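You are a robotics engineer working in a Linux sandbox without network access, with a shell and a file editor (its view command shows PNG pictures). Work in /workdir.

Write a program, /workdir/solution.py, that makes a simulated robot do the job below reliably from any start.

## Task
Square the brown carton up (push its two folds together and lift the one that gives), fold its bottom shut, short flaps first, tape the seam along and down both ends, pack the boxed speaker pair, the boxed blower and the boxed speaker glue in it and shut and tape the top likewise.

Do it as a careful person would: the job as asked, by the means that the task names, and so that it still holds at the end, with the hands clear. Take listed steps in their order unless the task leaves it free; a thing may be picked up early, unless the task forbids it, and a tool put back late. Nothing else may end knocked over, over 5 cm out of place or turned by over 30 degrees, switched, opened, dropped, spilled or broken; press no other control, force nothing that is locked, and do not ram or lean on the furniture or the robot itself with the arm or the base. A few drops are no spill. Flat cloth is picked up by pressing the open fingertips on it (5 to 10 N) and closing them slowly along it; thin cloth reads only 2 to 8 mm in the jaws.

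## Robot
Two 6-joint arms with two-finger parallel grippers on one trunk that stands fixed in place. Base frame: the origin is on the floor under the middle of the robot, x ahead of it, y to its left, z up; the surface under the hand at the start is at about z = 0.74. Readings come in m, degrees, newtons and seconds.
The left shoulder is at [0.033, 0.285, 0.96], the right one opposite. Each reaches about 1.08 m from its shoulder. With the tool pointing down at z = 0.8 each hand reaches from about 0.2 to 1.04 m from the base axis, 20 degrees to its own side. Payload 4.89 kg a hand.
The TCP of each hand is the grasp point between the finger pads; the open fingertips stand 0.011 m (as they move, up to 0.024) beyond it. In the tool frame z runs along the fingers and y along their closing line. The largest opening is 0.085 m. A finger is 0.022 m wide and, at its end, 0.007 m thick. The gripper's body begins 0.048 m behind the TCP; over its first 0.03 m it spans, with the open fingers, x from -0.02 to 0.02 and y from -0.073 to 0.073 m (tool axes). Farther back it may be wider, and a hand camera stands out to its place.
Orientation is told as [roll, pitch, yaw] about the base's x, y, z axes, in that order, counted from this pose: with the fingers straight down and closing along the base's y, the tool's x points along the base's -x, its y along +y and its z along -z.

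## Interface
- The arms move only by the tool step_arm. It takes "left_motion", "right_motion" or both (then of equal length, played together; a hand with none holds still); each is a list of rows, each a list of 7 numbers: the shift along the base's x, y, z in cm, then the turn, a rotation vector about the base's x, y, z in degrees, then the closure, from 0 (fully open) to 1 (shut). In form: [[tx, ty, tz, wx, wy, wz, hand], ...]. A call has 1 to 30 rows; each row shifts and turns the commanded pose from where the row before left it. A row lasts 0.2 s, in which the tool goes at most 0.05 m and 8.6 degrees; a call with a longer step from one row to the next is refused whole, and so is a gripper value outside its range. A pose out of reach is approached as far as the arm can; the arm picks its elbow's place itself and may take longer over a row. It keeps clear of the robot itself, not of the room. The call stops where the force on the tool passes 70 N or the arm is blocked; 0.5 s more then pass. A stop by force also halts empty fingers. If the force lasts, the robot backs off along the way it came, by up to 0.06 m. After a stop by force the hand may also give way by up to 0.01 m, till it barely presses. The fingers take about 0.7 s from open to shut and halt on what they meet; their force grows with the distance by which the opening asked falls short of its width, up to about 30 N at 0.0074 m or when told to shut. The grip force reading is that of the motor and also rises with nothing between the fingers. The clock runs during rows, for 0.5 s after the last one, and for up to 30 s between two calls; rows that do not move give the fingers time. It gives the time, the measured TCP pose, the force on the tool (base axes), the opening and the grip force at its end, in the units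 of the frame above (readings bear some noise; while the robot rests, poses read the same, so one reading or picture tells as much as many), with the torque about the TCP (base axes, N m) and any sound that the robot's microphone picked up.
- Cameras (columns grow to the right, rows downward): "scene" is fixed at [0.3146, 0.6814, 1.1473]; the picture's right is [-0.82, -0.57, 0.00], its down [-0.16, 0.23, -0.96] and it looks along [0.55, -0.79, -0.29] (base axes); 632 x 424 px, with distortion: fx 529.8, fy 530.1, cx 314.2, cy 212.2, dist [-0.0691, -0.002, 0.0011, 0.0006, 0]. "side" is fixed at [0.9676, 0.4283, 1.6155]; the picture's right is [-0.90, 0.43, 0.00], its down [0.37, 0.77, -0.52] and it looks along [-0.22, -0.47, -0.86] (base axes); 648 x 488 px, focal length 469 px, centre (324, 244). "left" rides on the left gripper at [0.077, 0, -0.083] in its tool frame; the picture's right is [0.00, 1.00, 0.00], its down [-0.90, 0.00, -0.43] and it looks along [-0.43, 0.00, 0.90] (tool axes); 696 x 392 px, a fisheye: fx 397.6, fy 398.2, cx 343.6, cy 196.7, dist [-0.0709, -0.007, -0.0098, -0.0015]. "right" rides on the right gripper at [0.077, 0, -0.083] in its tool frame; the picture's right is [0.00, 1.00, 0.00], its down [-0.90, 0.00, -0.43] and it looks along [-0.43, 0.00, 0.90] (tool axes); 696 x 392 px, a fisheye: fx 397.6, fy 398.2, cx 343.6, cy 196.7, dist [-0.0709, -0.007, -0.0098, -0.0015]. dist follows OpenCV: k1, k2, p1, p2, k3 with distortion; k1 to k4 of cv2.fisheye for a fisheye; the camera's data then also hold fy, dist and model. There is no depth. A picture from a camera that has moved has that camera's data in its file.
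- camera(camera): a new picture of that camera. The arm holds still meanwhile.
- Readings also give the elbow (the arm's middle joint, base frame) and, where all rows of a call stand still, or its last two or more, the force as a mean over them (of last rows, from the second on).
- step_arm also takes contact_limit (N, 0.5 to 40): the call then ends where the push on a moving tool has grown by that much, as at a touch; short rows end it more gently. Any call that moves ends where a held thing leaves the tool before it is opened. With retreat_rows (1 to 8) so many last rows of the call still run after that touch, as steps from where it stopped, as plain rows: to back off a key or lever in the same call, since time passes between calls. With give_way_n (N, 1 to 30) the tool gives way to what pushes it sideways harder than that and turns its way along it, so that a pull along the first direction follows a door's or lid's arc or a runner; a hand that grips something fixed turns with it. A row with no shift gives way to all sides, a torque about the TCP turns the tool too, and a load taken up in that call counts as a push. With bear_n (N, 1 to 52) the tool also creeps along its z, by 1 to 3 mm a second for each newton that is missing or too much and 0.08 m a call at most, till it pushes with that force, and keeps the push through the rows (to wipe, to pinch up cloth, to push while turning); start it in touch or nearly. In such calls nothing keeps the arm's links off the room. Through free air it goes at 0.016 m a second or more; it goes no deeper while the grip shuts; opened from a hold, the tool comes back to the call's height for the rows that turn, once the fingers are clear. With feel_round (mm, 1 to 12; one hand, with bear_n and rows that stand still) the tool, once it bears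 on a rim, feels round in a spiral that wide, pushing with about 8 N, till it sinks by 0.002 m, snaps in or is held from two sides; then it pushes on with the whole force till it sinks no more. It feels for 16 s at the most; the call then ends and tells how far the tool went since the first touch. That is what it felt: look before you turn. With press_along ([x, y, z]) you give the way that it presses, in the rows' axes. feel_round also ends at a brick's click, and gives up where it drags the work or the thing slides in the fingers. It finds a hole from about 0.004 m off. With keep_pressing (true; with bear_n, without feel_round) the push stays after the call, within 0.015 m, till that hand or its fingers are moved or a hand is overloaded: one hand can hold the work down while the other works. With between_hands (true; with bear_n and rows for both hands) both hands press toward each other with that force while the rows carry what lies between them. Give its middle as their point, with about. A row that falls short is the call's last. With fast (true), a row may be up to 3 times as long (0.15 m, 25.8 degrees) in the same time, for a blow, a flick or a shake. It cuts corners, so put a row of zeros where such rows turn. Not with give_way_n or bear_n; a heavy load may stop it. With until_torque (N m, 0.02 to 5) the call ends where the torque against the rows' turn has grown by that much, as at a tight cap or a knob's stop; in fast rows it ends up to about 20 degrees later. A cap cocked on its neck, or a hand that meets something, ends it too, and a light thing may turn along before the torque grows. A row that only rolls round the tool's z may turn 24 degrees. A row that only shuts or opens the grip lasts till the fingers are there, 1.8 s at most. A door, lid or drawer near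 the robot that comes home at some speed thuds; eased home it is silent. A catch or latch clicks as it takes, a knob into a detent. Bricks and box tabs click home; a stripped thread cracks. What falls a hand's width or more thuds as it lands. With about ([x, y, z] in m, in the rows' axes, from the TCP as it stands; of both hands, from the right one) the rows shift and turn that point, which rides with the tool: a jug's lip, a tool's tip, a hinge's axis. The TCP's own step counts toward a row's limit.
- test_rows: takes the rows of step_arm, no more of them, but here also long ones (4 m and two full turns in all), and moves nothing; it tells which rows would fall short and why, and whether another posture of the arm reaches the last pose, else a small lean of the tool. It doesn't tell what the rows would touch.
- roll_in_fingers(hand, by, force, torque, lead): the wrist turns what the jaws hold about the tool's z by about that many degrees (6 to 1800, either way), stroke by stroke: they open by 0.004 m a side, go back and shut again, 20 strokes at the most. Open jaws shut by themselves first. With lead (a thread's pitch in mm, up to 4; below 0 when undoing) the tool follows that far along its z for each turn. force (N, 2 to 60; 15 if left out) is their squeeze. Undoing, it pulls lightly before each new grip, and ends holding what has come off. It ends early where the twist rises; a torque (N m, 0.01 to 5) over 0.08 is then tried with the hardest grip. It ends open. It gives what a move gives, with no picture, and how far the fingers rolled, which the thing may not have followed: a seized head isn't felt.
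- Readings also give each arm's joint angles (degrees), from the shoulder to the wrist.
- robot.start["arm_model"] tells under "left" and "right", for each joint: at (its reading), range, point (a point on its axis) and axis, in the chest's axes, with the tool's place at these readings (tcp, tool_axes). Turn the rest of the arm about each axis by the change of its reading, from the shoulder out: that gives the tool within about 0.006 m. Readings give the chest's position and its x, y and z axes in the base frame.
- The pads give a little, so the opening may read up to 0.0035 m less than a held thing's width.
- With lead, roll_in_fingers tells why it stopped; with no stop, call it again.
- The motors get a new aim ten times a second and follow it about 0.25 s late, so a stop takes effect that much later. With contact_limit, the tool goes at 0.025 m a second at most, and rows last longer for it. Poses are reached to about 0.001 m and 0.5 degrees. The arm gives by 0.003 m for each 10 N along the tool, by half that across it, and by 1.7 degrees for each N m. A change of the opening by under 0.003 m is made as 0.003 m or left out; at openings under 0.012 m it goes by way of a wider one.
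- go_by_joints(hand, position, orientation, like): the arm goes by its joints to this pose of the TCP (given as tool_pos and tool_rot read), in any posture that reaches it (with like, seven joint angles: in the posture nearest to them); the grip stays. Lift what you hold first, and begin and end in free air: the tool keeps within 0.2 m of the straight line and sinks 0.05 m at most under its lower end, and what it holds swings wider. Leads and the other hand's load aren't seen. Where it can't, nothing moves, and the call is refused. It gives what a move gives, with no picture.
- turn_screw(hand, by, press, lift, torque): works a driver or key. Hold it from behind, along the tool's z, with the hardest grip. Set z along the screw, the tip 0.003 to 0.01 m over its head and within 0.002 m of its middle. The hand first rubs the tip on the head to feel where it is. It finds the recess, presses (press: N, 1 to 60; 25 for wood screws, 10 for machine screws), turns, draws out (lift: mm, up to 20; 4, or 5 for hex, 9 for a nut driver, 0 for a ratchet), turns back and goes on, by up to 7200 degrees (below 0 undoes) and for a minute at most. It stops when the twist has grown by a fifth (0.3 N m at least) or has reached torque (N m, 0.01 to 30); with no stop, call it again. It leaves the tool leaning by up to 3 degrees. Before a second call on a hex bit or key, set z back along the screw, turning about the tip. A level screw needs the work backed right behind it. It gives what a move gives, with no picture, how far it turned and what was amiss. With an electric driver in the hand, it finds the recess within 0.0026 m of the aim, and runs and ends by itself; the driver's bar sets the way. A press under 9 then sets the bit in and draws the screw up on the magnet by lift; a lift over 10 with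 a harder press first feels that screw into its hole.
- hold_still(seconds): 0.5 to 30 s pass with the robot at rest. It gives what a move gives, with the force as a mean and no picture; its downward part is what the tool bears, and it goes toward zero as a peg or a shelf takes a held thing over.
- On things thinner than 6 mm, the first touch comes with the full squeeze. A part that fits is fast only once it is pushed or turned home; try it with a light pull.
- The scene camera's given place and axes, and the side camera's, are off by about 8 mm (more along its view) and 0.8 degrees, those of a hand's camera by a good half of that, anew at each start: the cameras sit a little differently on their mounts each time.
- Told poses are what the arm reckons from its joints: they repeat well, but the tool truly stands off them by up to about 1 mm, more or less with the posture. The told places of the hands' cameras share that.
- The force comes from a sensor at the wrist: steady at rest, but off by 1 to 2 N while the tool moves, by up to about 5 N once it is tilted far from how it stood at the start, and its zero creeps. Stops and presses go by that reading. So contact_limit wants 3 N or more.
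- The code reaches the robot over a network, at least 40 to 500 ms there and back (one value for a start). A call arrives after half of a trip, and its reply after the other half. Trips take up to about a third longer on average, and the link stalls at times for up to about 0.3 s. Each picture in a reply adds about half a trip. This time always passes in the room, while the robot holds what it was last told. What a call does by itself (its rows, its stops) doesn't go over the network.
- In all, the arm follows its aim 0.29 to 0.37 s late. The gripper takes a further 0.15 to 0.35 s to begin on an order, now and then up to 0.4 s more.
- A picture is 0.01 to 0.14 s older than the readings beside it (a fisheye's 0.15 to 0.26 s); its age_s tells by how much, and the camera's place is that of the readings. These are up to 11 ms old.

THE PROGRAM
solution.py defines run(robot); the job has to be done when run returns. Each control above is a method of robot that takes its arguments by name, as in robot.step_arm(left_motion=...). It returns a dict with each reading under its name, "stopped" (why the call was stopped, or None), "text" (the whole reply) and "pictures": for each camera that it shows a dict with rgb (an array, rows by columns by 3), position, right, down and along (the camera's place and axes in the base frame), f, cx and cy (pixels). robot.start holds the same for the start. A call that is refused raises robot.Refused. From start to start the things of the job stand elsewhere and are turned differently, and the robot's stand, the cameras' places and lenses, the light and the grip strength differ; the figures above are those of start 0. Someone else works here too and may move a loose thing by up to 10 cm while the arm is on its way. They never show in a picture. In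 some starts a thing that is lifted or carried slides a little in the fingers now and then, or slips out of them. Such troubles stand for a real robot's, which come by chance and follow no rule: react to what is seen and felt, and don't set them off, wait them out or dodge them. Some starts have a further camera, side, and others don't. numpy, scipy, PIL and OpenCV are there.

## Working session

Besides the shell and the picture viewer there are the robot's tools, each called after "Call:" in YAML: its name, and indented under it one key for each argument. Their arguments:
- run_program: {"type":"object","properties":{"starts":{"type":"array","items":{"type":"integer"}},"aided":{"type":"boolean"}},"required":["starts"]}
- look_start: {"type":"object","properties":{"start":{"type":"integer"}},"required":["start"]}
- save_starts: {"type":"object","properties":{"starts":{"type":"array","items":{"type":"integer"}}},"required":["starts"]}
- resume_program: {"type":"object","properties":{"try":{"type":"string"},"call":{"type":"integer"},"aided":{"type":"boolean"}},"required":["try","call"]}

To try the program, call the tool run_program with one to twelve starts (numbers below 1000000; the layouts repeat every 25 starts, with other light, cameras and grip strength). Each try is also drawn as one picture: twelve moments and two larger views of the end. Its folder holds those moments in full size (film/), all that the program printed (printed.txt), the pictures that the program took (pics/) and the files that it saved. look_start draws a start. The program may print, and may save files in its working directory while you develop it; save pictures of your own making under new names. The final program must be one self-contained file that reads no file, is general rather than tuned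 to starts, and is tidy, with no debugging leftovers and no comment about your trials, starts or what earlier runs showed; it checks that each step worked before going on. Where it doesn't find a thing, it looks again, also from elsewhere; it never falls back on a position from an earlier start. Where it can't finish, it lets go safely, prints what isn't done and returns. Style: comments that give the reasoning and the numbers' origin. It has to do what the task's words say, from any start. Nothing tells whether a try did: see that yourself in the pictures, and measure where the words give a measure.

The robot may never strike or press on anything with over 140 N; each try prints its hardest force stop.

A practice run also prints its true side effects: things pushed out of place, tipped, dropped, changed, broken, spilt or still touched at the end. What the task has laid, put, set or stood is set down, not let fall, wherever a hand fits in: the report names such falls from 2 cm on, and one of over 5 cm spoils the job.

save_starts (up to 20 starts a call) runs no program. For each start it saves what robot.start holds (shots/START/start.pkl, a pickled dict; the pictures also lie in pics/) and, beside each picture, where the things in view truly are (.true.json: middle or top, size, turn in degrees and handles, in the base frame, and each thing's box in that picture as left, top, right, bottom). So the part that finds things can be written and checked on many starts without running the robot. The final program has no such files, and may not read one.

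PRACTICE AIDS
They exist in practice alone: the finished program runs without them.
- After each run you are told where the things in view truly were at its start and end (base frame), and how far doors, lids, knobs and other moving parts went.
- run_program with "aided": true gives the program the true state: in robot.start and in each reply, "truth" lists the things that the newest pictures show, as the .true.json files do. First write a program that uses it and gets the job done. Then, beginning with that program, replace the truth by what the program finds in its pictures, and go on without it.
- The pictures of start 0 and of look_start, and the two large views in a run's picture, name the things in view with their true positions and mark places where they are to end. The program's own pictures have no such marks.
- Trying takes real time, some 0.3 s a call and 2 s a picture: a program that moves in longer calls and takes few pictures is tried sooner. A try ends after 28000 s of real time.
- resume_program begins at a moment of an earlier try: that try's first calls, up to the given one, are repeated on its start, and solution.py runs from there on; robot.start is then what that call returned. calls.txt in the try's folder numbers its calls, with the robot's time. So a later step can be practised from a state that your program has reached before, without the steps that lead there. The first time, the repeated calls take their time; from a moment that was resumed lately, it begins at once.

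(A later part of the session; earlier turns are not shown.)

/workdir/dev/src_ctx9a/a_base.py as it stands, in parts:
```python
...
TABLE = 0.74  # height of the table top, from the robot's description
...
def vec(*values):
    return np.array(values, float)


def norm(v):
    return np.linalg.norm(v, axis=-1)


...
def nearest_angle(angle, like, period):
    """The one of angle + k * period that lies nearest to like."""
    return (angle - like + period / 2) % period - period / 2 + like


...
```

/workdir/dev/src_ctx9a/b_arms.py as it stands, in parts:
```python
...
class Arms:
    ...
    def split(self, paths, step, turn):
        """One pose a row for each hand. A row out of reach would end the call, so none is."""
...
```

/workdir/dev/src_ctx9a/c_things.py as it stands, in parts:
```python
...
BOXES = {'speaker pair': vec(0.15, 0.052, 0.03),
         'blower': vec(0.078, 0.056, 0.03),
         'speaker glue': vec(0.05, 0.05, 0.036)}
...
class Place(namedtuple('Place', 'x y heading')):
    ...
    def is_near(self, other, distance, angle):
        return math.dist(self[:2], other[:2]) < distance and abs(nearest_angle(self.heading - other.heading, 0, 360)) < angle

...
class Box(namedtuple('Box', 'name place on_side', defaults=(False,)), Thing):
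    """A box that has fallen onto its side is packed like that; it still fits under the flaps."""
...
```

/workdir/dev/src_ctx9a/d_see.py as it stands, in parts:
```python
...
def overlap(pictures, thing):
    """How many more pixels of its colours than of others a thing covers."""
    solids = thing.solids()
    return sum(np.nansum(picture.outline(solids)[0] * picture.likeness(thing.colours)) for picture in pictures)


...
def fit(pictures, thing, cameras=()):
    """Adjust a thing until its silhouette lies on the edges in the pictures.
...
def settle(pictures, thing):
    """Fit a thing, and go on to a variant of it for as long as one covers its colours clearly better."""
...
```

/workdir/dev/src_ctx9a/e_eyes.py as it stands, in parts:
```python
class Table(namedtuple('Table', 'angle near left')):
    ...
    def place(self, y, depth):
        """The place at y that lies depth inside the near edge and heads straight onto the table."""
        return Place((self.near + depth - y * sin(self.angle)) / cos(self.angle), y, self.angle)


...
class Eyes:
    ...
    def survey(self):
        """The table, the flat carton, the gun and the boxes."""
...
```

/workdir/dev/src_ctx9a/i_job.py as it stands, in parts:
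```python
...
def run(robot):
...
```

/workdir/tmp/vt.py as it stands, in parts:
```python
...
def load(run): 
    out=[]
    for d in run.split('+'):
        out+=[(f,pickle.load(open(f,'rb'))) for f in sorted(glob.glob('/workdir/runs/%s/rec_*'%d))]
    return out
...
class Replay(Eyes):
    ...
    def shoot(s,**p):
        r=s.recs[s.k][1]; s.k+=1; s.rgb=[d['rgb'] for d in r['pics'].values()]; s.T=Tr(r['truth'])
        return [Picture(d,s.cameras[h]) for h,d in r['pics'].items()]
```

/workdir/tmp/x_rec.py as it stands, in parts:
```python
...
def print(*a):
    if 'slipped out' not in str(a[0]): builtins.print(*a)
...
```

```bash
cd /workdir; cat src/e_eyes.py
```

```text
class Table(namedtuple('Table', 'angle near left')):
    """The table's near and left edges, in axes turned by angle."""

    def margin(self, points):
        """How far points lie inside both edges."""
        along, across = np.moveaxis(points @ rot(Z, self.angle)[:2, :2], -1, 0)
        return np.minimum(along - self.near, self.left - across)

    def place(self, y, depth):
        """The place at y that lies depth inside the near edge and heads straight onto the table."""
        return Place((self.near + depth - y * sin(self.angle)) / cos(self.angle), y, self.angle)


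def find_table(pictures):
    """The corner of the plan view that takes in the most table and the least floor."""
    steps, floor = np.arange(-1.3, 1.3, 0.01), TINTS['floor']
    best = (-np.inf, None)
    for angle in range(-60, 61, 2):
        points = grid(steps[110:], steps, TABLE) @ rot(Z, angle).T
        tints = np.array([p.sample(p.raw_tint, p.pixels(points)) - p.camera.table_tint for p in pictures])
        # What has a strong colour may lie on the table or beyond it, and counts for neither.
        votes = np.where(norm(tints) < 0.3, np.clip(2 - 4 * tints @ floor / (floor @ floor), -1, 1), 0)
        worked_on = (np.abs(points[..., :2] - (0.7, 0.05)) < (0.35, 0.65)).all(-1)
        sums = (np.sign(votes.sum(0)) * worked_on)[::-1].cumsum(0)[::-1].cumsum(1)
        i, j = np.unravel_index(sums.argmax(), sums.shape)
        best = max(best, (sums[i, j], Table(angle, steps[110 + i], steps[j])))
    return best[1]


def view(eye, target, spin=0):
    """The open hand's pose that has its camera at eye and looking at target, the fingers beyond it."""
    along = unit(target - eye)
    right = unit(np.cross(Z, along))
    R = np.column_stack([right, np.cross(along, right), along]) @ rot(Z, spin) @ CAMERA_AXES.T
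    return Pose(eye - R @ CAMERA_AT, R, WIDE)


class Eyes:
    """Looks with the cameras of the hands, which can be brought close and calibrated."""

    def __init__(self, arms):
        self.arms = arms
        self.cameras = {hand: Camera() for hand in HANDS}
        self.scenery = {}  # the standing carton and the gun, as last seen

    def shoot(self, **poses):
        """Bring the hands to poses and take a picture with each that is empty."""
        self.arms.move(exact=False, **poses)
        self.arms.rest()
        return [Picture(self.arms.robot.camera(camera=hand)['pictures'][hand], self.cameras[hand])
                for hand in poses if hand not in self.arms.holding]

    def free(self, **poses):
        return {hand: pose for hand, pose in poses.items() if hand not in self.arms.holding}

    def overview(self, lean=0):
        """Pictures of the whole table. The second pair shows what the fingers hide in the first."""
        return (self.shoot(**self.free(left=aloft(0.6, 0.22, 1.1, 0, lean), right=aloft(0.6, -0.42, 1.1, 0, lean)))
                + self.shoot(**self.free(left=aloft(0.76, 0.2, 1.08, -50, lean),
                                         right=aloft(0.74, -0.52, 1.08, 60, lean))))

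    def close_up(self, thing):
        """Pictures from about 0.4 m: of the carton with both hands, of the rest with the hand that takes it."""
        target = middle_of(thing)
        if isinstance(thing, Carton):
            Q = rot(Z, 0 if thing.stance == 'lying' else -22)
            return self.shoot(**self.free(left=view(target + Q @ vec(-0.2, 0.25, 0.35), target),
                                          right=view(target + Q @ vec(-0.15, -0.26, 0.35), target)))
        if isinstance(thing, Box):
            # In a single picture it would look much the same lying on its side.
            out = outward('left', target)
            return [picture for offset in (-0.15 * out, 0.19 * np.cross(Z, out) - 0.1 * out)
                    for picture in self.shoot(left=view(target + offset + 0.33 * Z, target))]
        eye = target - 0.15 * outward('right', target) + 0.35 * Z
        pictures = self.shoot(right=view(np.maximum(eye, (0, -0.6, 0)), target))
        if not thing.is_flat or target[1] > -0.35:
            # It has fallen, and may lie at any slant or behind the carton.
            pictures += self.shoot(right=view(target + vec(-0.04, -0.2 if target[1] > -0.35 else 0.2, 0.33), target))
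        return pictures

    def pick_out(self, pictures, guesses, fallen=()):
        # Tape, card in shade and the blower's box are too much alike to be told by colour.
        name = guesses[0].name
        for other in self.scenery.values():
            if name in ('tape gun', 'blower') and other.name != name:
                for picture in pictures:
                    picture.hide(other)
        found, likeliest = recognise(pictures, guesses, fallen)
        if isinstance(found, Gun) or isinstance(found, Carton) and found.stance != 'lying':
            self.scenery[name] = found
        return found, likeliest

    def find(self, *guesses):
        """A thing as seen from close by. If it is not as guessed, the whole table is searched."""
        aim, leans = guesses[0].place != ORIGIN and guesses[0], itertools.cycle((20, 0))
        for count in range(8):
            pictures = self.close_up(aim) if aim else self.overview(next(leans))
            found, likeliest = self.pick_out(pictures, guesses, guesses[0].fallen()[:1 if count < 2 else 2])
            if found and aim and norm(middle_of(found) - middle_of(aim)) < 0.04:
                return found
            aim, guesses = found if aim else likeliest, (found, *guesses) if found else guesses
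        raise Lost(f'the {guesses[0].name} is not to be seen')

    def survey(self):
        """The table, the flat carton, the gun and the boxes."""
        for lean in (0, 20, 0):
            pictures = self.overview(lean)
            for camera in self.cameras.values():
                camera.learn_tint([picture for picture in pictures if picture.camera is camera])
            candidates = search(pictures, [Carton('lying', ORIGIN, FLAT)])
            if candidates:
                carton = fit(pictures, candidates[0]).thing
                pictures += self.circle(carton)
                carton, match, _ = fit(pictures, carton, self.cameras.values())
                if match > 0.85:
                    break
        else:
            raise Lost('the flat carton is not to be seen')
        table = find_table(pictures)
        gun, *boxes = [self.pick_out(pictures, [thing])[0] or self.find(thing)
                       for thing in (Gun(ORIGIN), *(Box(name, ORIGIN) for name in BOXES))]
        return table, carton, gun, boxes

    def circle(self, carton):
        """The flat carton from several sides and at several spins, which shows how the cameras sit."""
        target = middle_of(carton)

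        def of(offset, spin=0):
            return view(target + offset, target, spin)

        return (self.shoot(left=of(vec(-0.1, 0.12, 0.38)), right=aloft(0.6, -0.62, 1.08))
                + self.shoot(left=of(vec(-0.2, 0.05, 0.33), 60))
                + self.shoot(left=aloft(0.62, 0.25, 1.08), right=of(vec(-0.12, -0.05, 0.38)))
                + self.shoot(right=of(vec(-0.05, -0.2, 0.33), 70)))

    def grip(self, hand, thing, grip, pictures):
        """How a hand truly holds a thing, by the other hand's pictures. None if it is not there."""
        held = settle(pictures, Held(thing, self.arms.measured(hand), grip))
        return held.thing.grip if held.sound else None

    def gun_grip(self, grip):
        """Show the gun to the left hand, from the side on which its slipping is plainest."""
        shown = Pose(vec(0.66, -0.4, 1.02), rot(Y, -30) @ DOWN)
        target = shown.p + 0.08 * X
        for offset in (vec(-0.04, 0.36, 0.12), vec(0.02, 0.34, 0.2)):
            seen = self.grip('right', Gun(ORIGIN), grip, self.shoot(left=view(target + offset, target), right=shown))
            if seen:
                break
        self.arms.move(left=aloft(0.66, 0.15, 1.15, -60))
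        return seen

    def box_grip(self, box, grip):
        """Look from the right at the box that the left hand holds over the carton."""
        target = self.arms.aim['left'].p
        for offset in (vec(-0.17, -0.27, 0.17), vec(-0.08, -0.3, 0.22)):
            seen = self.grip('left', box, grip, self.shoot(right=view(target + offset, target)))
            if seen:
                return seen
        return None

    def is_inside(self, carton, box):
        """Whether half of the box's smallest face shows its colour inside the open carton."""
        picture, = self.shoot(left=view(carton.at(-0.05, 0, 0.24), carton.at(0.02, 0, -0.07)))
        cells = carton.place.put([grid(np.arange(-0.11, 0.11, 0.004), np.arange(-0.075, 0.075, 0.004), 0.04)])[0]
        # Only the full colour counts: the card in its own shade has half of the blower's.
        area = 0.004 ** 2 * (picture.sample(picture.likeness(box.colours), picture.pixels(cells)) > 0.8).sum()
        return area > box.size[1] * box.size[2] / 2

    def bare_parts(self, carton):
        """Where the seam or an end of the shut carton shows no tape."""
        pictures = self.shoot(left=view(carton.at(-0.27, 0.1, 0.24), carton.at(-0.02, 0, 0)),
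                              right=view(carton.at(0.25, -0.22, 0.12), carton.at(END, 0, -0.02)))
        self.arms.move(right=aloft(*carton.at(0, -0.28, 0.2)))

        def taped(picture, xs, zs):
            """Shade strengthens the card's tint too, so the middle is compared with the card beside it."""
            spots = np.array([[carton.at(x, y, z) for x in xs for z in zs] for y in (-0.008, 0.008, -0.05, 0.05)])
            tint = picture.sample(picture.raw_tint, picture.pixels(spots)).sum(-1)
            return np.mean(tint[:2] > np.nanmedian(tint[2:]) + 0.15) > 0.85

        down = np.linspace(-0.01, -0.036, 14)
        parts = {'the seam': taped(pictures[0], np.linspace(-0.1, 0.1, 41), [0.002]),
                 'the near end': taped(pictures[0], [-END - 0.002], down),
                 'the far end': taped(pictures[1], [END + 0.002], down)}
        return [name for name in parts if not parts[name]]
```

```bash
cd /workdir; cat src/h_plan.py src/i_job.py
```

```text
# ---------------------------------------------------------------------------------------------
# Making room: the boxes go to the left, where they are out of the way and can be picked up
# ---------------------------------------------------------------------------------------------

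def outline(heading, size):
    """Points around a rectangle about the origin, 25 mm apart at most."""
    corners = [vec(sx * size[0], sy * size[1], 0) / 2 for sx, sy in ((1, 1), (-1, 1), (-1, -1), (1, -1))]
    points = [np.linspace(a, b, math.ceil(norm(b - a) / 0.025), endpoint=False)
              for a, b in zip(corners, corners[1:] + corners[:1])]
    return (np.vstack(points) @ rot(Z, heading).T)[:, :2]


def distance_to(points, place, size):
    """How far points lie outside a rectangle (below zero: inside)."""
    over = np.abs((points - place[:2]) @ place.Q[:2, :2]) - np.asarray(size[:2]) / 2
    return norm(np.maximum(over, 0)) + np.minimum(over.max(-1), 0)


def footprint(carton):
    """The rectangle that the carton takes up when it is flat, or when it stands."""
    if carton.stance == 'lying':
        return carton.place.moved(-(LENGTH + WIDTH) / 2 * carton.Q @ Y), (HEIGHT + 2 * FLAP, LENGTH + WIDTH)
    return carton.place, (LENGTH + 2 * BOARD, WIDTH + 2 * BOARD)


def shortfall(wanted, value):
    return np.maximum(0, wanted - value)


def plan_room(boxes, table, carton):
    """Where the boxes should lie, as they are turned now; those that lie well stay."""
    grid = np.stack(np.meshgrid(np.arange(0.5, 1.05, 0.01), np.arange(0.1, 0.5, 0.01)), -1).reshape(-1, 2)
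    spots, shapes, costs = {}, {}, {}
    for name, place in boxes.items():
        spots[name] = np.vstack([place[:2], grid])
        shapes[name] = spots[name][:, None] + outline(place.heading, BOXES[name])
        way = norm(spots[name] - place[:2])
        # An upright hand reaches 0.88 m from its shoulder.
        costs[name] = (20 * shortfall(0.025, table.margin(shapes[name]).min(1))
                       + 8 * shortfall(norm(spots[name] - (MIRROR @ SHOULDER)[:2]), 0.88)
                       + 0.05 * way + 0.08 * (way > 0))
        gap = distance_to(shapes[name], *footprint(carton)).min(1)
        if carton.stance == 'lying':
            # The hands will work up to y = 0.15 beside the carton.
            costs[name] += 10 * shortfall(0.05, gap) + 10 * shortfall(0.15, shapes[name][..., 1].min(1))
        else:
            # The open hand stands out 50 mm beyond a box that it takes, and its camera 75 mm.
            costs[name] += 10 * shortfall(0.08, gap)

    def cost_among(name, others):
        # A finger needs 20 mm between two boxes; ask for more, as sliding is not exact.
        return costs[name] + sum(6 * shortfall(0.035, distance_to(shapes[name], place, BOXES[other]).min(1))
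                                 for other, place in others.items() if other != name)

    best, chance = (np.inf, boxes), np.random.default_rng(0)
    for attempt in range(12):
        picks = {name: 0 if attempt == 0 else chance.choice(np.argsort(costs[name])[:150]) for name in boxes}
        for name in list(chance.permutation(list(boxes))) * 3:
            plan = {n: Place(*spots[n][picks[n]], boxes[n].heading) for n in boxes}
            picks[name] = cost_among(name, plan).argmin()
        plan = {n: Place(*spots[n][picks[n]], boxes[n].heading) for n in boxes}
        total = sum(costs[n][picks[n]] + cost_among(n, plan)[picks[n]] for n in boxes)
        best = min(best, (total, plan), key=lambda entry: entry[0])
    return best[1]


def next_slide(boxes, plan, carton):
    """The box that can go to its planned place most freely, and the legs of its way."""
    options = []
    for name, place in boxes.items():
        x, y = vec(*plan[name][:2]) - place[:2]
        if math.hypot(x, y) < 0.001:
            continue
        others = [footprint(carton)] + [(boxes[other], BOXES[other]) for other in boxes if other != name]
        for bend in ((x / 2, y / 2), (0, y), (x, 0), (x / 2, y), (x, y / 2)):
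            way = np.vstack([np.linspace((0, 0), bend, 12), np.linspace(bend, (x, y), 12)])
            swept = place[:2] + way[:, None] + outline(place.heading, BOXES[name])
            rub = sum(shortfall(0.01, distance_to(swept, *other).min(1)).sum() for other in others)
            legs = [vec(*bend, 0), vec(x - bend[0], y - bend[1], 0)]
            options.append((rub + 0.01 * sum(map(norm, legs)), name, legs))
    return min(options, key=lambda option: option[0])[1:] if options else None


# ---------------------------------------------------------------------------------------------
# The job. Every step looks, acts and looks again, until a look shows that it is done.
# ---------------------------------------------------------------------------------------------

TRIES = 4


def short_flaps_in(carton):
    return min(carton.flaps[FAR], carton.flaps[NEAR]) > 30


def long_flaps_in(carton):
    return min(carton.flaps[LEFT], carton.flaps[RIGHT]) > 30


class Job:
    def __init__(self, robot):
        self.arms = Arms(robot)
        self.eyes = Eyes(self.arms)
        self.table = self.bench = self.carton = self.gun = None
        self.boxes = {}  # those still on the table, by name

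    def steps(self):
        return [('look the table over', self.survey),
                ('make room', self.make_room),
                ('square the carton up', self.square),
                ('stand it on its head', self.upend),
                ("fold the bottom's short flaps", self.fold_short),
                ("fold the bottom's long flaps", self.fold_long),
                ('tape the bottom', self.tape),
                ('turn the carton over', self.turn_over),
                ('pack the boxes', self.pack),
                ("fold the top's short flaps", self.fold_short),
                ("fold the top's long flaps", self.fold_long),
                ('tape the top', self.tape)]

    def attempt(self, action, *arguments):
        """Do something; after trouble, get the hands clear. Tells whether it went through."""
        try:
            action(*arguments)
            return True
        except Trouble as trouble:
            print(f'Trouble: {trouble}')
            self.arms.withdraw()
            return False

    def look(self):
        self.carton = self.eyes.find(self.carton)

    def work(self, action, **outcome):
        """Act on the carton, and see whether it has the outcome, is as it was, or is in between."""
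        guesses = [self.carton._replace(**outcome), self.carton]
        went_through = self.attempt(action, self.arms, self.carton)
        self.carton = self.eyes.find(*guesses if went_through else reversed(guesses))
        return went_through

    def until(self, done):
        """Count tries for as long as the carton is not as wanted."""
        for count in itertools.count():
            if done(self.carton):
                return
            if count == TRIES:
                raise Lost('the carton does not do as it should')
            yield count

    def survey(self):
        self.table, self.carton, self.gun, boxes = self.eyes.survey()
        self.boxes = {box.name: box for box in boxes}
        # The carton is worked on as near as the table and the gun hand allow. Turned by
        # -22 degrees, both ends of its seam are within that hand's range.
        self.bench = Place(max(0.7, self.table.place(-0.06, 0.097).x), -0.06, -22)

    def make_room(self):
        """Slide the boxes until each lies where it is out of the way and can be picked up."""
        for slides_left in range(2 * TRIES, -1, -1):
            self.boxes = {name: self.eyes.find(box) for name, box in self.boxes.items()}
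            places = {name: box.place for name, box in self.boxes.items()}
            move = next_slide(places, plan_room(places, self.table, self.carton), self.carton)
            if not move or not slides_left:
                return
            box, legs = self.boxes[move[0]], move[1]
            if self.attempt(slide, self.arms, 'left', box.place.at(0, 0, box.size[2]), legs, self.carton):
                self.boxes[box.name] = box._replace(place=box.place.moved(sum(legs)))

    def square(self):
        gun = np.vstack(self.gun.solids())[:, :2]
        goal = Place(self.bench.x, max(-0.05, gun[:, 1].max() + 0.055 + LENGTH + WIDTH), 0)

        def is_handy(carton):
            """Whether the fingers can get at both folds."""
            folds = {'left': 0.01, 'right': -LENGTH - WIDTH - 0.01}
            return distance_to(gun, *footprint(carton)).min() > 0.045 and all(
                span(hand, fold_finger(carton.place, hand, y, 0.05)) < STRETCH - 0.005 for hand, y in folds.items())

        self.look()
        for _ in self.until(lambda carton: carton.corner > 20):
            for _ in self.until(is_handy):
                # Drawn by its middle, it slides without turning.
                middle = vec(0, -(LENGTH + WIDTH) / 2, 0.008)
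                top, way = self.carton.place.at(*middle), goal.at(*middle) - self.carton.place.at(*middle)
                self.work(lambda arms, carton: slide(arms, 'right', top, [way], carton),
                          place=self.carton.place.moved(way))
            self.work(lambda arms, carton: open_up(arms, carton.place, goal), place=goal, corner=41)
        for _ in self.until(lambda carton: carton.corner > 76):
            self.work(lambda arms, carton: overbend(arms, carton, 137), corner=82)

    def upend(self):
        goal = self.bench._replace(heading=10)
        upended = Carton('upended', goal._replace(heading=goal.heading - 90), 90)
        for _ in self.until(lambda carton: carton.stance == 'upended'):
            self.work(lambda arms, carton: move_carton(arms, carton, goal, upended.waist, 0.17), **upended._asdict())
        self.bring_to_bench(0.025, 8)

    def bring_to_bench(self, distance=0.04, angle=12):
        def bring(arms, carton):
            if max(carton.flaps) < 20:
                swivel(arms, carton, self.bench)
            else:
                move_carton(arms, carton, self.bench, carton.waist, carton.waist + 0.015, 0)

        for _ in self.until(lambda carton: carton.place.is_near(self.bench, distance, angle)):
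            self.work(bring, place=self.bench)

    def fold_short(self):
        for _ in self.until(short_flaps_in):
            self.bring_to_bench()
            self.work(bend_short_flaps, flaps=(0, 50, 0, 50))

    def fold_long(self):
        for _ in self.until(long_flaps_in):
            self.bring_to_bench()
            # The outline does not show how far the near flap lies in; the long flaps will tell.
            if self.work(crease_near_flap, flaps=(*self.carton.flaps[:NEAR], 90)):
                self.work(fold_long_flaps, flaps=(51, 88, 51, 90))

    def tape(self):
        for _ in range(TRIES):
            self.bring_to_bench()
            # If someone has moved the gun, it belongs where it lies now.
            self.gun = home = self.eyes.find(self.gun)
            if not self.attempt(take_gun, self.arms, GUN_GRIP.on(home.place)):
                continue
            if self.attempt(self.run_tape):
                self.carton = self.carton._replace(flaps=(90,) * 4)
            self.return_gun(home)
            bare = self.eyes.bare_parts(self.carton)
            if not bare:
                return
            print('No tape yet on ' + ' and '.join(bare))
        raise Lost('the tape does not go on')

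    def run_tape(self):
        self.arms.shift('right', 0.17 * Z, step=0.02)
        grip = self.eyes.gun_grip(GUN_GRIP)
        if not grip:
            raise Trouble('the gun is not to be seen in the hand')
        self.arms.holding['right'] = grip.on(self.gun.place)
        self.look()
        tape_seam(self.arms, self.carton, grip)

    def return_gun(self, home):
        """Lay the gun where it was, wherever it may have got to."""
        for _ in range(3 * TRIES):
            self.empty_hands()
            self.look()
            self.gun = self.eyes.find(self.gun)
            if self.gun.is_flat and self.gun.place.is_near(home.place, 0.03, 15):
                return
            self.attempt(self.move_gun, home)
        raise Lost('the gun does not get back to its place')

    def move_gun(self, home):
        """The next stage of a fallen gun's way home."""
        arms, gun, carton = self.arms, self.gun, self.carton
        is_handy = gun.is_flat and abs(nearest_angle(gun.place.heading, 0, 360)) < 60
        grip = GUN_GRIP.on(gun.place) if is_handy else grip_at_end(gun)
        top, axle, hull = gun.top, gun.axes[:, 2], gun.at(Gun.HULL)
        free = self.table.place(-0.48, 0.14).at(0, 0, top[2] - TABLE)

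        def room(points):
            return distance_to(points[..., :2], *footprint(carton)).min()

        if abs(axle[2]) < cos(30):
            # It stands on its roll, which would only spin under the finger. Tip it over, onto the
            # proper side unless that lies toward the carton or further off.
            way = -unit(axle * (X + Y))
            if room(top + 0.1 * way) < 0.05 or norm(top + 0.1 * way - free) > max(0.2, norm(top - free)):
                way = -way
            slide(arms, 'right', top, [0.07 * way], carton, GUN_PUSH)
        elif norm(top - free) > 0.04 and (room(hull) < 0.1 or overreach('right', raised(grip, 0.03))):
            # From behind the carton, it first has to come clear of the far end.
            along, across = ((hull - carton.at(0, 0, 0)) @ carton.Q).T[:2]
            legs = [np.clip(END + 0.02 - along[across > -FLANK], 0, 0.1).max(initial=0) * carton.Q @ X]
            legs.append(min(0, -0.36 - top[1] - legs[0][1]) * Y)
            slide(arms, 'right', top, [*legs, free - top - sum(legs)], carton, GUN_PUSH)
            self.gun = gun._replace(place=gun.place.moved(free - top))
        elif is_handy:
            take_gun(arms, grip)
            arms.holding['right'] = GUN_GRIP.on(home.place)
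            self.gun = home
        else:
            right_gun(arms, gun, home.place)
            self.gun = home

    def turn_over(self):
        tipped = self.carton._replace(stance='tipped', place=self.bench._replace(heading=-10))
        for _ in self.until(lambda carton: carton.stance != 'upended'):
            self.work(lambda arms, carton: move_carton(arms, carton, tipped.place, tipped.waist, 0.18), **tipped._asdict())
        upright = Carton('upright', self.bench, 180 - self.carton.corner)
        for _ in self.until(lambda carton: carton.stance == 'upright'):
            self.work(lambda arms, carton: move_carton(arms, carton, self.bench, upright.waist, 0.15), **upright._asdict())
        self.bring_to_bench(0.025, 8)

    def pack(self):
        for name in sorted(self.boxes, key=list(BOXES).index):
            for _ in range(TRIES):
                self.make_room()
                box = self.boxes[name]
                heading = nearest_angle(box.place.heading, self.bench.heading, box.period)
                self.attempt(self.stow, box._replace(place=box.place._replace(heading=heading)))
                self.empty_hands()
                self.look()
                if self.eyes.is_inside(self.carton, box):
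                    del self.boxes[name]
                    break
            else:
                raise Lost(f'the {name} does not go in')
        self.look()

    def empty_hands(self):
        for hand, pose in list(self.arms.holding.items()) * TRIES:
            if hand in self.arms.holding:
                self.attempt(put_back, self.arms, hand, pose)
        if self.arms.holding:
            raise Lost('a hand cannot lay down what it holds')

    def stow(self, box):
        """Pick a box up, carry it over the raised flaps and set it down in its berth."""
        berth, carton, planned = BERTHS[box.name], self.carton, box_grip(box)
        place = carton.place.moved(berth.x * carton.Q @ X)
        clear = carton.rim + FLAP + 0.018
        pick_box(self.arms, box)
        carry(self.arms, 'left', raised(planned.on(place), clear))
        # The fingers' opening shows that it is still there, even if they hide too much of it.
        grip = self.eyes.box_grip(box, planned) or planned
        if norm(vec(*grip[:3]) - planned[:3]) > 0.01 or abs(grip.lean - planned.lean) > 10:
            raise Trouble(f'the {box.name} has slipped in the fingers')
        set_down(self.arms, 'left', raised(planned.on(place), berth.floor), berth.floor + 0.004, HEADROOM)
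        self.arms.move(left=raised(planned.on(place), clear + 0.01), step=0.025)


def run(robot):
    job = Job(robot)
    steps = job.steps()
    try:
        while steps:
            # Each step starts from what was last seen, so one that was broken off can be taken up again.
            if not any(job.attempt(steps[0][1]) for _ in range(2)):
                raise Lost('the arms are hindered')
            steps.pop(0)
    except (Lost, Trouble, robot.Refused) as reason:
        print(f'Stopped, as {reason}. Not done: ' + '; '.join(name for name, _ in steps))
        with contextlib.suppress(Lost, Trouble, robot.Refused):
            job.arms.withdraw()
            job.empty_hands()
```

```bash
cd /workdir; cat src/z_dev.py; cat tmp/vt.py; cat tmp/ed.py; cat tmp/t9.py
```

```text
import pickle, io, base64, sys, traceback
class Dev:
    """wraps the robot: counts calls, keeps the truth, saves pictures and states"""
    def __init__(s, robot, calls=0):
        s.r = robot; s.start = robot.start; s.calls = calls; s.T = {}; s.n = 0; s.shots = {}; s.take(robot.start); s.clock = 0
    def take(s, rep):
        for t in rep.get('truth') or []: s.T[t['name']] = t
        s.clock = rep.get('clock', getattr(s, 'clock', 0))
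        return rep
    def __getattr__(s, name):
        def call(**kw):
            s.calls += 1; rep = s.take(getattr(s.r, name)(**kw))
            if name == 'camera': s.shots[kw['camera']] = rep['pictures'][kw['camera']]
            if name == 'step_arm':
                f = sys._getframe(1); names = []
                while f and len(names) < 2:
                    if f.f_code.co_name not in ('play', 'play2', 'move', 'both', 'one', 'shift', 'set_opening'): names.append('%s:%d' % (f.f_code.co_name, f.f_lineno))
                    f = f.f_back
                hs = [h for h in HANDS if h + '_motion' in kw]
                with open('trace.txt', 'a') as o:
                    o.write('%d %s %s %s %s %s\n' % (s.calls, '<'.join(names), ' '.join('%s p%s F%s w%.3f' % (h[0].upper(), np.round(rep[h + '_tool_pos'], 3).tolist(), np.round(rep[h + '_wrist_force']).astype(int).tolist(), rep[h + '_width']) for h in hs).replace(', ', ',') + ''.join(' o%s' % np.round(rep[h + '_wrist_force']).astype(int).tolist() for h in HANDS if h not in hs and norm(vec(*rep[h + '_wrist_force'])) > 3).replace(', ', ','), s.brief(), (rep['stopped'] or '')[:60], ' '.join(re.findall(r'heard: .*', rep['text']))))
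            return rep
        return call
    def now(s, n): return s.T.get('brown carton ' + n, {}).get('now', -1)
    def brief(s):
        c = s.T.get('brown carton')
        if not c: return ''
        return 'C%s y%.0f t%.0f a%.0f b%s t%s' % (str(c['centre']).replace(' ', ''), c['yaw'], c['tilt'], 180 - s.now('back wall'), *['/'.join('%.0f' % s.now(w + ' ' + e + ' flap') for w in ws) for e, ws in (('bottom', ('front', 'right', 'back', 'left')), ('top', ('front', 'left', 'back', 'right')))])
    def say(s, *a):
        def f(x):
            if isinstance(x, float): return '%.3f' % x if abs(x) < 1.5 else '%.1f' % x
            if isinstance(x, (tuple, list, np.ndarray)): return '(' + ' '.join(f(v) for v in x) + ')'
            return str(x)
        print('[%d]' % s.calls, *[f(x) for x in a])
    def record(s, tag, pics, poses):
        pickle.dump(dict(tag=tag, pics=pics, poses=poses, truth=s.T), open('rec_%04d_%s.pkl' % (s.calls, tag), 'wb'))
    def carton(s, stance, like):
        c = s.T['brown carton']; f = vec(*c['centre']); a = 180 - s.now('back wall')
        if stance == 'lying':
            h = c['yaw'] + 90
            return Carton(stance, Place(*(f + rot(Z, h) @ Y * 0.11)[:2], h), a)
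        m = (f + vec(*s.T['brown carton back wall']['centre'])) / 2
        e, ws = ('bottom', ('front', 'right', 'back', 'left')) if stance == 'upended' else ('top', ('front', 'left', 'back', 'right'))
        return Carton(stance, Place(m[0], m[1], nearest_angle(c['yaw'], like, 180)), a if stance == 'upended' else 180 - a, tuple(s.now(w + ' ' + e + ' flap') for w in ws))
    def place(s, n): return Place(*s.T[n]['centre'][:2], s.T[n]['yaw'])
    def boxes(s, names): return {n: s.place('boxed ' + n) for n in names}
    def gun(s): return s.place('red tape gun')
    def grip(s, p, R):
        g = s.T['red tape gun']; v = R[:, 1]
        d = vec(*g['centre']) - vec(*g['handles'][0]); u = unit(d - v * (d @ v))
        G = np.column_stack([u, v, np.cross(u, v)]); pl = G.T @ (p - vec(*g['centre'])); Rl = G.T @ R
        return Grip(pl[0], pl[1], pl[2] + 0.029, bearing((-Rl[2, 2], Rl[0, 2])))
    def judge(s, t):
        try:
            if isinstance(t, Carton):
                if t.stance == 'tipped': return ''
                tr = s.carton(t.stance, t.place.heading); p = tr.place; extra = [] if abs(tr.corner - t.corner) < 2.5 and (t.stance == 'lying' or all(abs(a - b) < 15 for a, b in zip(tr.flaps[:3], t.flaps))) else ['STATE', tr.corner, tr.flaps]
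            elif isinstance(t, Gun) and not (t.is_flat and s.T['red tape gun']['tilt'] < 3):
                g = s.T['red tape gun']; e = 1e3 * (t.at(HANDLE - 0.007 * X) - g['handles'][0]); return ['ERR', e, 'tilt', g['tilt']] if norm(e) > 8 else ''
            elif isinstance(t, Box) and abs(s.T['boxed ' + t.name]['centre'][2] - TABLE - t.size[2] / 2) > 0.003: return ['WRONG UP', s.T['boxed ' + t.name]['centre']]
            elif isinstance(t, Box) and t.on_side: return ['err', 1e3 * (vec(*t.place[:2]) - s.T['boxed ' + t.name]['centre'][:2])]
            else: p = s.gun() if isinstance(t, Gun) else s.place('boxed ' + t.name); extra = []
        except KeyError: return ''
        e = vec(t.place.x - p.x, t.place.y - p.y, nearest_angle(t.place.heading - p.heading, 0, t.period)) * (1e3, 1e3, 1)
        return ['OFF', e, *extra] if norm(e[:2]) > 3.5 or abs(e[2]) > 2.5 or extra else ''
def hook():
    shoot, find, survey, grip, attempt, bare = Eyes.shoot, Eyes.find, Eyes.survey, Eyes.grip, Job.attempt, Eyes.bare_parts
    def shoot2(self, **poses):
        DEV.shots = {}; out = shoot(self, **poses)
        if RECORD: DEV.record(sys._getframe(1).f_code.co_name, DEV.shots, {h: tuple(self.arms.measured(h)) for h in HANDS})
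        return out
    def find2(self, *guesses):
        n = DEV.calls; t = find(self, *guesses); j = DEV.judge(t); g = guesses[0]
        moved = norm(vec(*t.place[:2]) - g.place[:2]) > 0.02 or abs(nearest_angle(t.place.heading - g.place.heading, 0, t.period)) > 10
        if isinstance(t, Gun):
            if j or moved or not t.is_flat: DEV.say('gun', '%.2f %.2f h%.0f r%.0f p%.0f' % (*t.place, t.roll, t.pitch), 'n', DEV.calls - n, *j)
        elif j or moved or DEV.calls - n > 6: DEV.say('find', t, 'n', DEV.calls - n, *(['GUESS', g.place] if moved else []), *j)
        return t
    def survey2(self):
        table, c, g, bs = out = survey(self)
        DEV.say('table', table, 'C', c.place, 'G', g.place, *[x for t in (c, g, *bs) if DEV.judge(t) for x in (t.name, *DEV.judge(t))])
        return out
    def grip2(self, hand, thing, g, pictures):
        out = grip(self, hand, thing, g, pictures)
        if not out or norm(vec(*out[:3]) - g[:3]) > 0.004 or abs(out.lean - g.lean) > 4:
            DEV.say('grip', thing.name, out, 'was', g, *(['true', DEV.grip(*self.arms.measured(hand)[:2])] if hand == 'right' and 'red tape gun' in DEV.T else []))
        return out
    def attempt2(self, action, *a):
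        def act(*a):
            try: action(*a)
            except Trouble as e:
                DEV.say('at', *['%s:%d' % (f.name, f.lineno) for f in traceback.extract_tb(e.__traceback__)][1:4], DEV.brief()); raise
        return attempt(self, act, *a)
    Eyes.shoot, Eyes.find, Eyes.survey, Eyes.grip, Job.attempt = shoot2, find2, survey2, grip2, attempt2
RECORD = True
class P(pickle.Pickler):
    def persistent_id(s, o):
        if isinstance(o, Dev): return 'DEV'
        if isinstance(o, type) and globals().get(o.__name__) is o and o.__module__ == __name__: return o.__name__
class U(pickle.Unpickler):
    def persistent_load(s, n): return globals()[n]
def run(robot):
    global DEV
    DEV = Dev(robot, FROM_CALL); hook(); marks = []
    if STATE: job, T = U(io.BytesIO(base64.b64decode(STATE))).load(); DEV.T = {**T, **DEV.T}
    else: job = Job(DEV)
    if 'scratch' in globals(): return scratch(job)
    for i, (name, step) in enumerate(job.steps()):
        if i < FIRST: continue
        with open('state_%02d_%d.pkl' % (i, DEV.calls), 'wb') as o: P(o).dump((job, DEV.T))
        if i >= LAST: break
        marks.append('%d@%d' % (i, DEV.calls))
        try: step()
        except (Trouble, Lost) as e:
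            DEV.say('FAILED', e, ['%s:%d' % (f.name, f.lineno) for f in traceback.extract_tb(e.__traceback__)][1:]); break
    else: marks.append('DONE')
    if 'DONE' in marks and 'brown carton' in DEV.T:
        marks += ['OUTSIDE ' + n for n in BOXES if distance_to(vec(*DEV.T['boxed ' + n]['centre'][:2]), *footprint(job.carton)) > 0]
    DEV.say(*marks, 't=%.0f' % DEV.clock, DEV.brief())
from lib import *
import pickle,time
exec(open('/workdir/src/z_dev.py').read().split('class P(')[0])
class Tr(Dev):
    def __init__(s,T): s.T=T
def load(run): 
    out=[]
    for d in run.split('+'):
        out+=[(f,pickle.load(open(f,'rb'))) for f in sorted(glob.glob('/workdir/runs/%s/rec_*'%d))]
    return out
def draw(p,thing,rgb):
    solids,colours=thing.solids(),thing.colours
    im=cv2.resize(rgb[...,::-1].copy(),None,fx=2,fy=2,interpolation=cv2.INTER_CUBIC)
    im[cv2.resize(np.isnan(p.raw_tint[...,0]).astype(np.uint8),None,fx=2,fy=2)>0,0]=140
    c,n,f=p.find_edges(thing,3); px=p.pixels(points_of(np.vstack(solids),c))
    for q,ff in zip(px,f): cv2.circle(im,tuple((2*q+0.5).round().astype(int).tolist()),1,(0,255,0) if abs(ff)<2 else (0,0,255),-1)
    return im[::-1,::-1]
class Replay(Eyes):
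    def __init__(s,recs): Eyes.__init__(s,None); s.recs=list(recs); s.k=0
    def free(s,**p): return p
    def shoot(s,**p):
        r=s.recs[s.k][1]; s.k+=1; s.rgb=[d['rgb'] for d in r['pics'].values()]; s.T=Tr(r['truth'])
        return [Picture(d,s.cameras[h]) for h,d in r['pics'].items()]
def sub(f,a,b,n=1):
    s=open('/workdir/src/'+f).read(); assert s.count(a)>=1,(f,a); assert n!=1 or s.count(a)==1,(f,a,s.count(a)); open('/workdir/src/'+f,'w').write(s.replace(a,b))
def between(f,a,b,new):
    s=open('/workdir/src/'+f).read(); assert s.count(a)==1,(f,a,s.count(a)); i=s.index(a); j=s.index(b,i+1) if b else len(s); open('/workdir/src/'+f,'w').write(s[:i]+new+s[j:])
from vt import *
recs=load('064_start39'); E=Replay(recs); E.survey()
R=load('071_start39'); E.recs=R; ims=[]
ks=[k for k,(f,r) in enumerate(R) if int(f.split('rec_')[1][:4])>420]
print([(R[k][0].split('rec_')[1][:-4]) for k in ks][:14])
E.k=ks[4]; P=E.shoot(); rg=list(E.rgb); P+=E.shoot(); rg+=E.rgb
t=E.T.T['boxed speaker glue']; print(t)
for up in (2,1):
  for h in (80,170):
    F=fit(P,Box('speaker glue',Place(*t['centre'][:2],h),up)); print(up,h,F)
    if up==1:
      for p,rgb in zip(P,rg):
        im=draw(p,F.thing,rgb); ims.append(im[392-130:392+130,696-150:696+150])
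cv2.imwrite('s.png',np.hstack(ims))
print(recognise(P,[Box('speaker glue',Place(0.666,0.205,-10))],Box('speaker glue',ORIGIN).fallen()))
```

```bash
cd /workdir; for s in 50 60 70 74 53; do echo "== $s"; cat runs/074_start$s/printed.txt | cut -c1-220 | head -40; ls runs/074_start$s | tr '\n' ' ' | cut -c1-1500; echo; done
```

```text
== 50
[22] table (0 0.640 0.440) C (0.791 -0.004 -3.6) G (0.965 -0.546 0.715)
[78] FAILED the speaker pair is not to be seen (make_room:1673 find2:1937 find:987)
[78] 0@0 1@22 t=115 C[0.784,-0.113,0.742] y-94 t0 a2 b0/-0/0/0 t0/0/0/-0
calls.txt film film.png pics printed.txt rec_0004_overview.pkl rec_0008_overview.pkl rec_0012_circle.pkl rec_0015_circle.pkl rec_0019_circle.pkl rec_0022_circle.pkl rec_0025_close_up.pkl rec_0028_close_up.pkl rec_0032_overview.pkl rec_0036_overview.pkl rec_0039_close_up.pkl rec_0042_close_up.pkl rec_0046_overview.pkl rec_0050_overview.pkl rec_0053_close_up.pkl rec_0056_close_up.pkl rec_0060_overview.pkl rec_0064_overview.pkl rec_0067_close_up.pkl rec_0070_close_up.pkl rec_0074_overview.pkl rec_0078_overview.pkl solution.py state_00_0.pkl state_01_22.pkl trace.txt 

== 60
[22] table (0 0.650 0.340) C (0.841 -0.156 0.626) G (0.865 -0.677 12.1)
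[142] FAILED the speaker glue is not to be seen (make_room:1673 find2:1937 find:987)
[142] 0@0 1@22 t=261 C[0.84,-0.265,0.742] y-90 t0 a2 b0/-0/0/0 t0/0/0/-1
calls.txt film film.png pics printed.txt rec_0004_overview.pkl rec_0008_overview.pkl rec_0012_circle.pkl rec_0015_circle.pkl rec_0019_circle.pkl rec_0022_circle.pkl rec_0025_close_up.pkl rec_0028_close_up.pkl rec_0031_close_up.pkl rec_0034_close_up.pkl rec_0037_close_up.pkl rec_0040_close_up.pkl rec_0050_close_up.pkl rec_0053_close_up.pkl rec_0056_close_up.pkl rec_0059_close_up.pkl rec_0062_close_up.pkl rec_0065_close_up.pkl rec_0077_close_up.pkl rec_0080_close_up.pkl rec_0083_close_up.pkl rec_0086_close_up.pkl rec_0089_close_up.pkl rec_0092_close_up.pkl rec_0096_overview.pkl rec_0100_overview.pkl rec_0103_close_up.pkl rec_0106_close_up.pkl rec_0110_overview.pkl rec_0114_overview.pkl rec_0117_close_up.pkl rec_0120_close_up.pkl rec_0124_overview.pkl rec_0128_overview.pkl rec_0131_close_up.pkl rec_0134_close_up.pkl rec_0138_overview.pkl rec_0142_overview.pkl solution.py state_00_0.pkl state_01_22.pkl trace.txt 

== 70
[22] table (0 0.600 0.340) C (0.888 -0.133 -31.7) G (0.824 -0.667 21.4)
[142] FAILED the speaker glue is not to be seen (make_room:1673 find2:1937 find:987)
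[142] 0@0 1@22 t=242 C[0.83,-0.226,0.742] y-122 t0 a2 b0/-0/0/0 t0/0/0/-0
calls.txt film film.png pics printed.txt rec_0004_overview.pkl rec_0008_overview.pkl rec_0012_circle.pkl rec_0015_circle.pkl rec_0019_circle.pkl rec_0022_circle.pkl rec_0025_close_up.pkl rec_0028_close_up.pkl rec_0031_close_up.pkl rec_0034_close_up.pkl rec_0037_close_up.pkl rec_0040_close_up.pkl rec_0050_close_up.pkl rec_0053_close_up.pkl rec_0056_close_up.pkl rec_0059_close_up.pkl rec_0062_close_up.pkl rec_0065_close_up.pkl rec_0077_close_up.pkl rec_0080_close_up.pkl rec_0083_close_up.pkl rec_0086_close_up.pkl rec_0089_close_up.pkl rec_0092_close_up.pkl rec_0096_overview.pkl rec_0100_overview.pkl rec_0103_close_up.pkl rec_0106_close_up.pkl rec_0110_overview.pkl rec_0114_overview.pkl rec_0117_close_up.pkl rec_0120_close_up.pkl rec_0124_overview.pkl rec_0128_overview.pkl rec_0131_close_up.pkl rec_0134_close_up.pkl rec_0138_overview.pkl rec_0142_overview.pkl solution.py state_00_0.pkl state_01_22.pkl trace.txt 

== 74
[22] table (-2 0.590 0.360) C (0.702 -0.050 0.051) G (0.817 -0.587 13.1)
[54] find (speaker glue (0.810 0.091 -6.0) False) n 20
[57] at slide:1311 C[0.704,-0.16,0.742] y-90 t0 a2 b0/-0/0/0 t0/0/0/-0
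Trouble: the thing to slide is not under the finger
[83] find (speaker glue (0.778 0.007 -7.5) False) n 12 GUESS (0.810 0.091 -6.0)
[149] find (speaker pair (0.688 0.222 90.4) False) n 6 GUESS (0.670 0.230 77.8)
[228] find (speaker glue (0.889 0.177 -7.9) False) n 48
[232] find (lying (0.613 -0.069 22.6) 2.0 (0.630 0.106 -0.021 0.054)) n 4 GUESS (0.702 -0.050 0.051)
[350] grip tape gun (-0.056 -0.018 0.028 41.6) was (-0.054 -0.018 0.028 33) true (-0.057 -0.017 0.027 42.1)
[426] gun 0.82 -0.58 h13 r-0 p-0 n 3 OFF (-2.6 3.2 -0.290)
[491] grip speaker pair (0.004 -0.000 0.031 0.174) was (0.000 0.000 0.029 0)
[571] FAILED the speaker glue is not to be seen (pack:1814 make_room:1673 find2:1937 find:987)
[571] 0@0 1@22 2@228 3@268 4@294 5@302 6@339 7@431 8@465 t=935 C[0.675,-0.133,0.792] y157 t90 a88 b90/90/90/90 t1/0/1/0
calls.txt film film.png pics printed.txt rec_0004_overview.pkl rec_0008_overview.pkl rec_0012_circle.pkl rec_0015_circle.pkl rec_0019_circle.pkl rec_0022_circle.pkl rec_0025_close_up.pkl rec_0028_close_up.pkl rec_0031_close_up.pkl rec_0034_close_up.pkl rec_0037_close_up.pkl rec_0040_close_up.pkl rec_0044_overview.pkl rec_0048_overview.pkl rec_0051_close_up.pkl rec_0054_close_up.pkl rec_0062_close_up.pkl rec_0065_close_up.pkl rec_0068_close_up.pkl rec_0071_close_up.pkl rec_0074_close_up.pkl rec_0077_close_up.pkl rec_0080_close_up.pkl rec_0083_close_up.pkl rec_0093_close_up.pkl rec_0096_close_up.pkl rec_0099_close_up.pkl rec_0102_close_up.pkl rec_0105_close_up.pkl rec_0108_close_up.pkl rec_0118_close_up.pkl rec_0121_close_up.pkl rec_0124_close_up.pkl rec_0127_close_up.pkl rec_0130_close_up.pkl rec_0133_close_up.pkl rec_0146_close_up.pkl rec_0149_close_up.pkl rec_0152_close_up.pkl rec_0155_close_up.pkl rec_0158_close_up.pkl rec_0161_close_up.pkl rec_0171_close_up.pkl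 rec_0174_close_up.pkl rec_0177_close_up.pkl rec_0180_close_up.pkl rec_0183_close_up.pkl rec_0186_close_up.pkl rec_0190_overview.pkl rec_0194_overview.pkl rec_0197_close_up.pkl rec_0200_close_up.pkl rec_0204_overview.pkl rec_0208_overview.pkl rec_0211_close_up.pkl rec_0214_close_up.pkl rec_0218_overview.pkl rec_0222_overview.pkl rec_0225_close_up.pkl rec_0228_close_up.pkl rec_0232_close_up.pkl rec_0256_close_up.pkl rec_0268_close_up.pkl rec_0285_close_up.pkl rec_0294_close_up.pkl rec_0302_close_up.pkl rec_0311_close_

== 53
[22] table (0 0.590 0.340) C (0.794 -0.114 -0.038) G (0.808 -0.644 10.5)
[62] find (blower (0.754 0.099 -31.8) False) n 34
[157] find (speaker glue (0.648 0.178 -11.5) False) n 20
[278] grip tape gun (-0.056 -0.018 0.030 41.3) was (-0.054 -0.018 0.028 33) true (-0.056 -0.017 0.027 41.1)
[496] find (speaker glue (0.648 0.178 -11.4) False) n 34
[574] grip tape gun (-0.056 -0.018 0.028 39.5) was (-0.054 -0.018 0.028 33) true (-0.056 -0.018 0.026 39.3)
[578] find (upright (0.689 -0.060 -23.5) 92.4 (48.9 84.7 54.2 90.3)) n 3 OFF (-2.8 2.8 0.497)
[648] 0@0 1@22 2@157 3@195 4@221 5@229 6@267 7@359 8@392 9@520 10@528 11@563 DONE t=1106 C[0.664,-0.134,0.792] y156 t90 a88 b90/90/90/90 t90/90/90/90
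calls.txt film film.png pics printed.txt rec_0004_overview.pkl rec_0008_overview.pkl rec_0012_circle.pkl rec_0015_circle.pkl rec_0019_circle.pkl rec_0022_circle.pkl rec_0025_close_up.pkl rec_0028_close_up.pkl rec_0031_close_up.pkl rec_0034_close_up.pkl rec_0038_overview.pkl rec_0042_overview.pkl rec_0045_close_up.pkl rec_0048_close_up.pkl rec_0052_overview.pkl rec_0056_overview.pkl rec_0059_close_up.pkl rec_0062_close_up.pkl rec_0065_close_up.pkl rec_0068_close_up.pkl rec_0078_close_up.pkl rec_0081_close_up.pkl rec_0084_close_up.pkl rec_0087_close_up.pkl rec_0090_close_up.pkl rec_0093_close_up.pkl rec_0103_close_up.pkl rec_0106_close_up.pkl rec_0109_close_up.pkl rec_0112_close_up.pkl rec_0115_close_up.pkl rec_0118_close_up.pkl rec_0128_close_up.pkl rec_0131_close_up.pkl rec_0134_close_up.pkl rec_0137_close_up.pkl rec_0140_close_up.pkl rec_0143_close_up.pkl rec_0147_overview.pkl rec_0151_overview.pkl rec_0154_close_up.pkl rec_0157_close_up.pkl rec_0161_close_up.pkl rec_0185_close_up.pkl rec_0195_close_up.pkl rec_0212_close_up.pkl rec_0221_close_up.pkl rec_0229_close_up.pkl rec_0238_close_up.pkl rec_0267_close_up.pkl rec_0270_close_up.pkl rec_0278_gun_grip.pkl rec_0282_close_up.pkl rec_0351_close_up.pkl rec_0354_close_up.pkl rec_0358_bare_parts.pkl rec_0375_close_up.pkl rec_0392_close_up.pkl rec_0395_close_up.pkl rec_0398_close_up.pkl rec_0401_close_up.pkl rec_0404_close_up.pkl rec_0407_close_up.pkl rec_0410_close_up.pkl rec_0418_box_grip.pkl rec_0427_close_up.pkl rec_0430_is_i
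```

```bash
cd /workdir/tmp; cat lib.py; cat > t12.py <<'EOF'
# all box close-up pairs of a run: true fit and settle's result
from vt import *
import sys
from multiprocessing import Pool
def aim(r):
    d=r['pics']['left']; o=vec(*d['position']); a=vec(*d['along']); return o+a*(TABLE+0.015-o[2])/a[2]
def pairs(run):
    recs=load(run); E=Replay(recs); E.survey(); out=[]; k=E.k
    while k<len(recs)-1:
        a,b=recs[k][1],recs[k+1][1]
        if a['tag']==b['tag']=='close_up' and list(a['pics'])==['left']==list(b['pics']) and norm(aim(a)-aim(b))<0.01:
            T=b['truth']; n=min(BOXES,key=lambda n:norm(vec(*T['boxed '+n]['centre'])-aim(a)))
            if norm(vec(*T['boxed '+n]['centre'])-aim(a))<0.04: out.append((k,n))
            k+=2
        else: k+=1
    return recs,E,out
def job(run):
    recs,E,out=pairs(run); lines=[]; seen=[]
    for k,n in out:
        E.k=k; P=E.shoot()+E.shoot(); pl=E.T.place('boxed '+n)
        if any(m==n and q.is_near(pl,0.005,3) for m,q in seen): continue
        seen.append((n,pl))
        t=fit(P,Box(n,pl)); s=settle(P,Box(n,pl)); each=[fit([p],Box(n,pl)) for p in P]
        lines.append('%s %s %-12s true m%.2f n%d ov%.0f | each %s | settle m%.2f side%d dh%.0f ov%.0f %s'%(run[4:],recs[k][0].split('rec_')[1][:4],n,t.match,t.points,overlap(P,t.thing),' '.join('%.2f'%e.match for e in each),s.match,s.thing.on_side,nearest_angle(s.thing.place.heading-pl.heading,0,180),overlap(P,s.thing),'' if s.sound and not s.thing.on_side else '<<<<'))
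    return lines
if __name__=='__main__':
    runs=['074_start%d'%s for s in (50,51,53,54,56,57,60,62,63,70,73,74)]
    with Pool(8) as p:
        for l in p.map(job,runs): print('\n'.join(x for x in l if '<<<<' in x or float(x.split('true m')[1][:4])<0.9), '[%d]'%len(l))
EOF
nproc; time python t12.py
```

```text
import glob,os
_s=''.join(open(f).read() for f in sorted(glob.glob('/workdir/src/[a-y]_*.py')))
exec(compile(_s,'lib_all','exec'))
open('/workdir/tmp/lib_all','w').write(_s)
np.set_printoptions(precision=4,suppress=True,linewidth=160)
2
start50 0025 speaker pair true m0.99 n91 ov10921 | each 0.98 0.97 | settle m0.78 side1 dh-0 ov11294 <<<< [1]
 [4]
start53 0031 blower       true m0.76 n55 ov6693 | each 0.96 1.00 | settle m0.76 side0 dh0 ov6693 <<<<
start53 0115 speaker glue true m0.88 n37 ov3763 | each 0.91 1.00 | settle m0.88 side0 dh1 ov3763  [5]
 [5]
 [5]
 [4]
start60 0089 speaker glue true m0.96 n52 ov3526 | each 0.94 1.00 | settle m0.76 side1 dh0 ov3775 <<<< [4]
start62 0037 speaker glue true m0.88 n46 ov3971 | each 1.00 0.93 | settle m0.88 side0 dh0 ov3971  [8]
 [6]
start70 0089 speaker glue true m0.96 n52 ov2943 | each 0.94 1.00 | settle m0.76 side1 dh-1 ov3252 <<<< [4]
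 [7]
start74 0037 speaker glue true m0.83 n34 ov3294 | each 0.95 1.00 | settle m0.83 side0 dh0 ov3294 
start74 0130 speaker glue true m0.83 n43 ov3093 | each 0.94 1.00 | settle m0.83 side0 dh1 ov3093 
start74 0146 speaker pair true m0.89 n77 ov8809 | each 0.96 0.97 | settle m0.89 side0 dh0 ov8809  [7]
real	1m29.579s
user	2m53.568s
sys	0m2.986s
```

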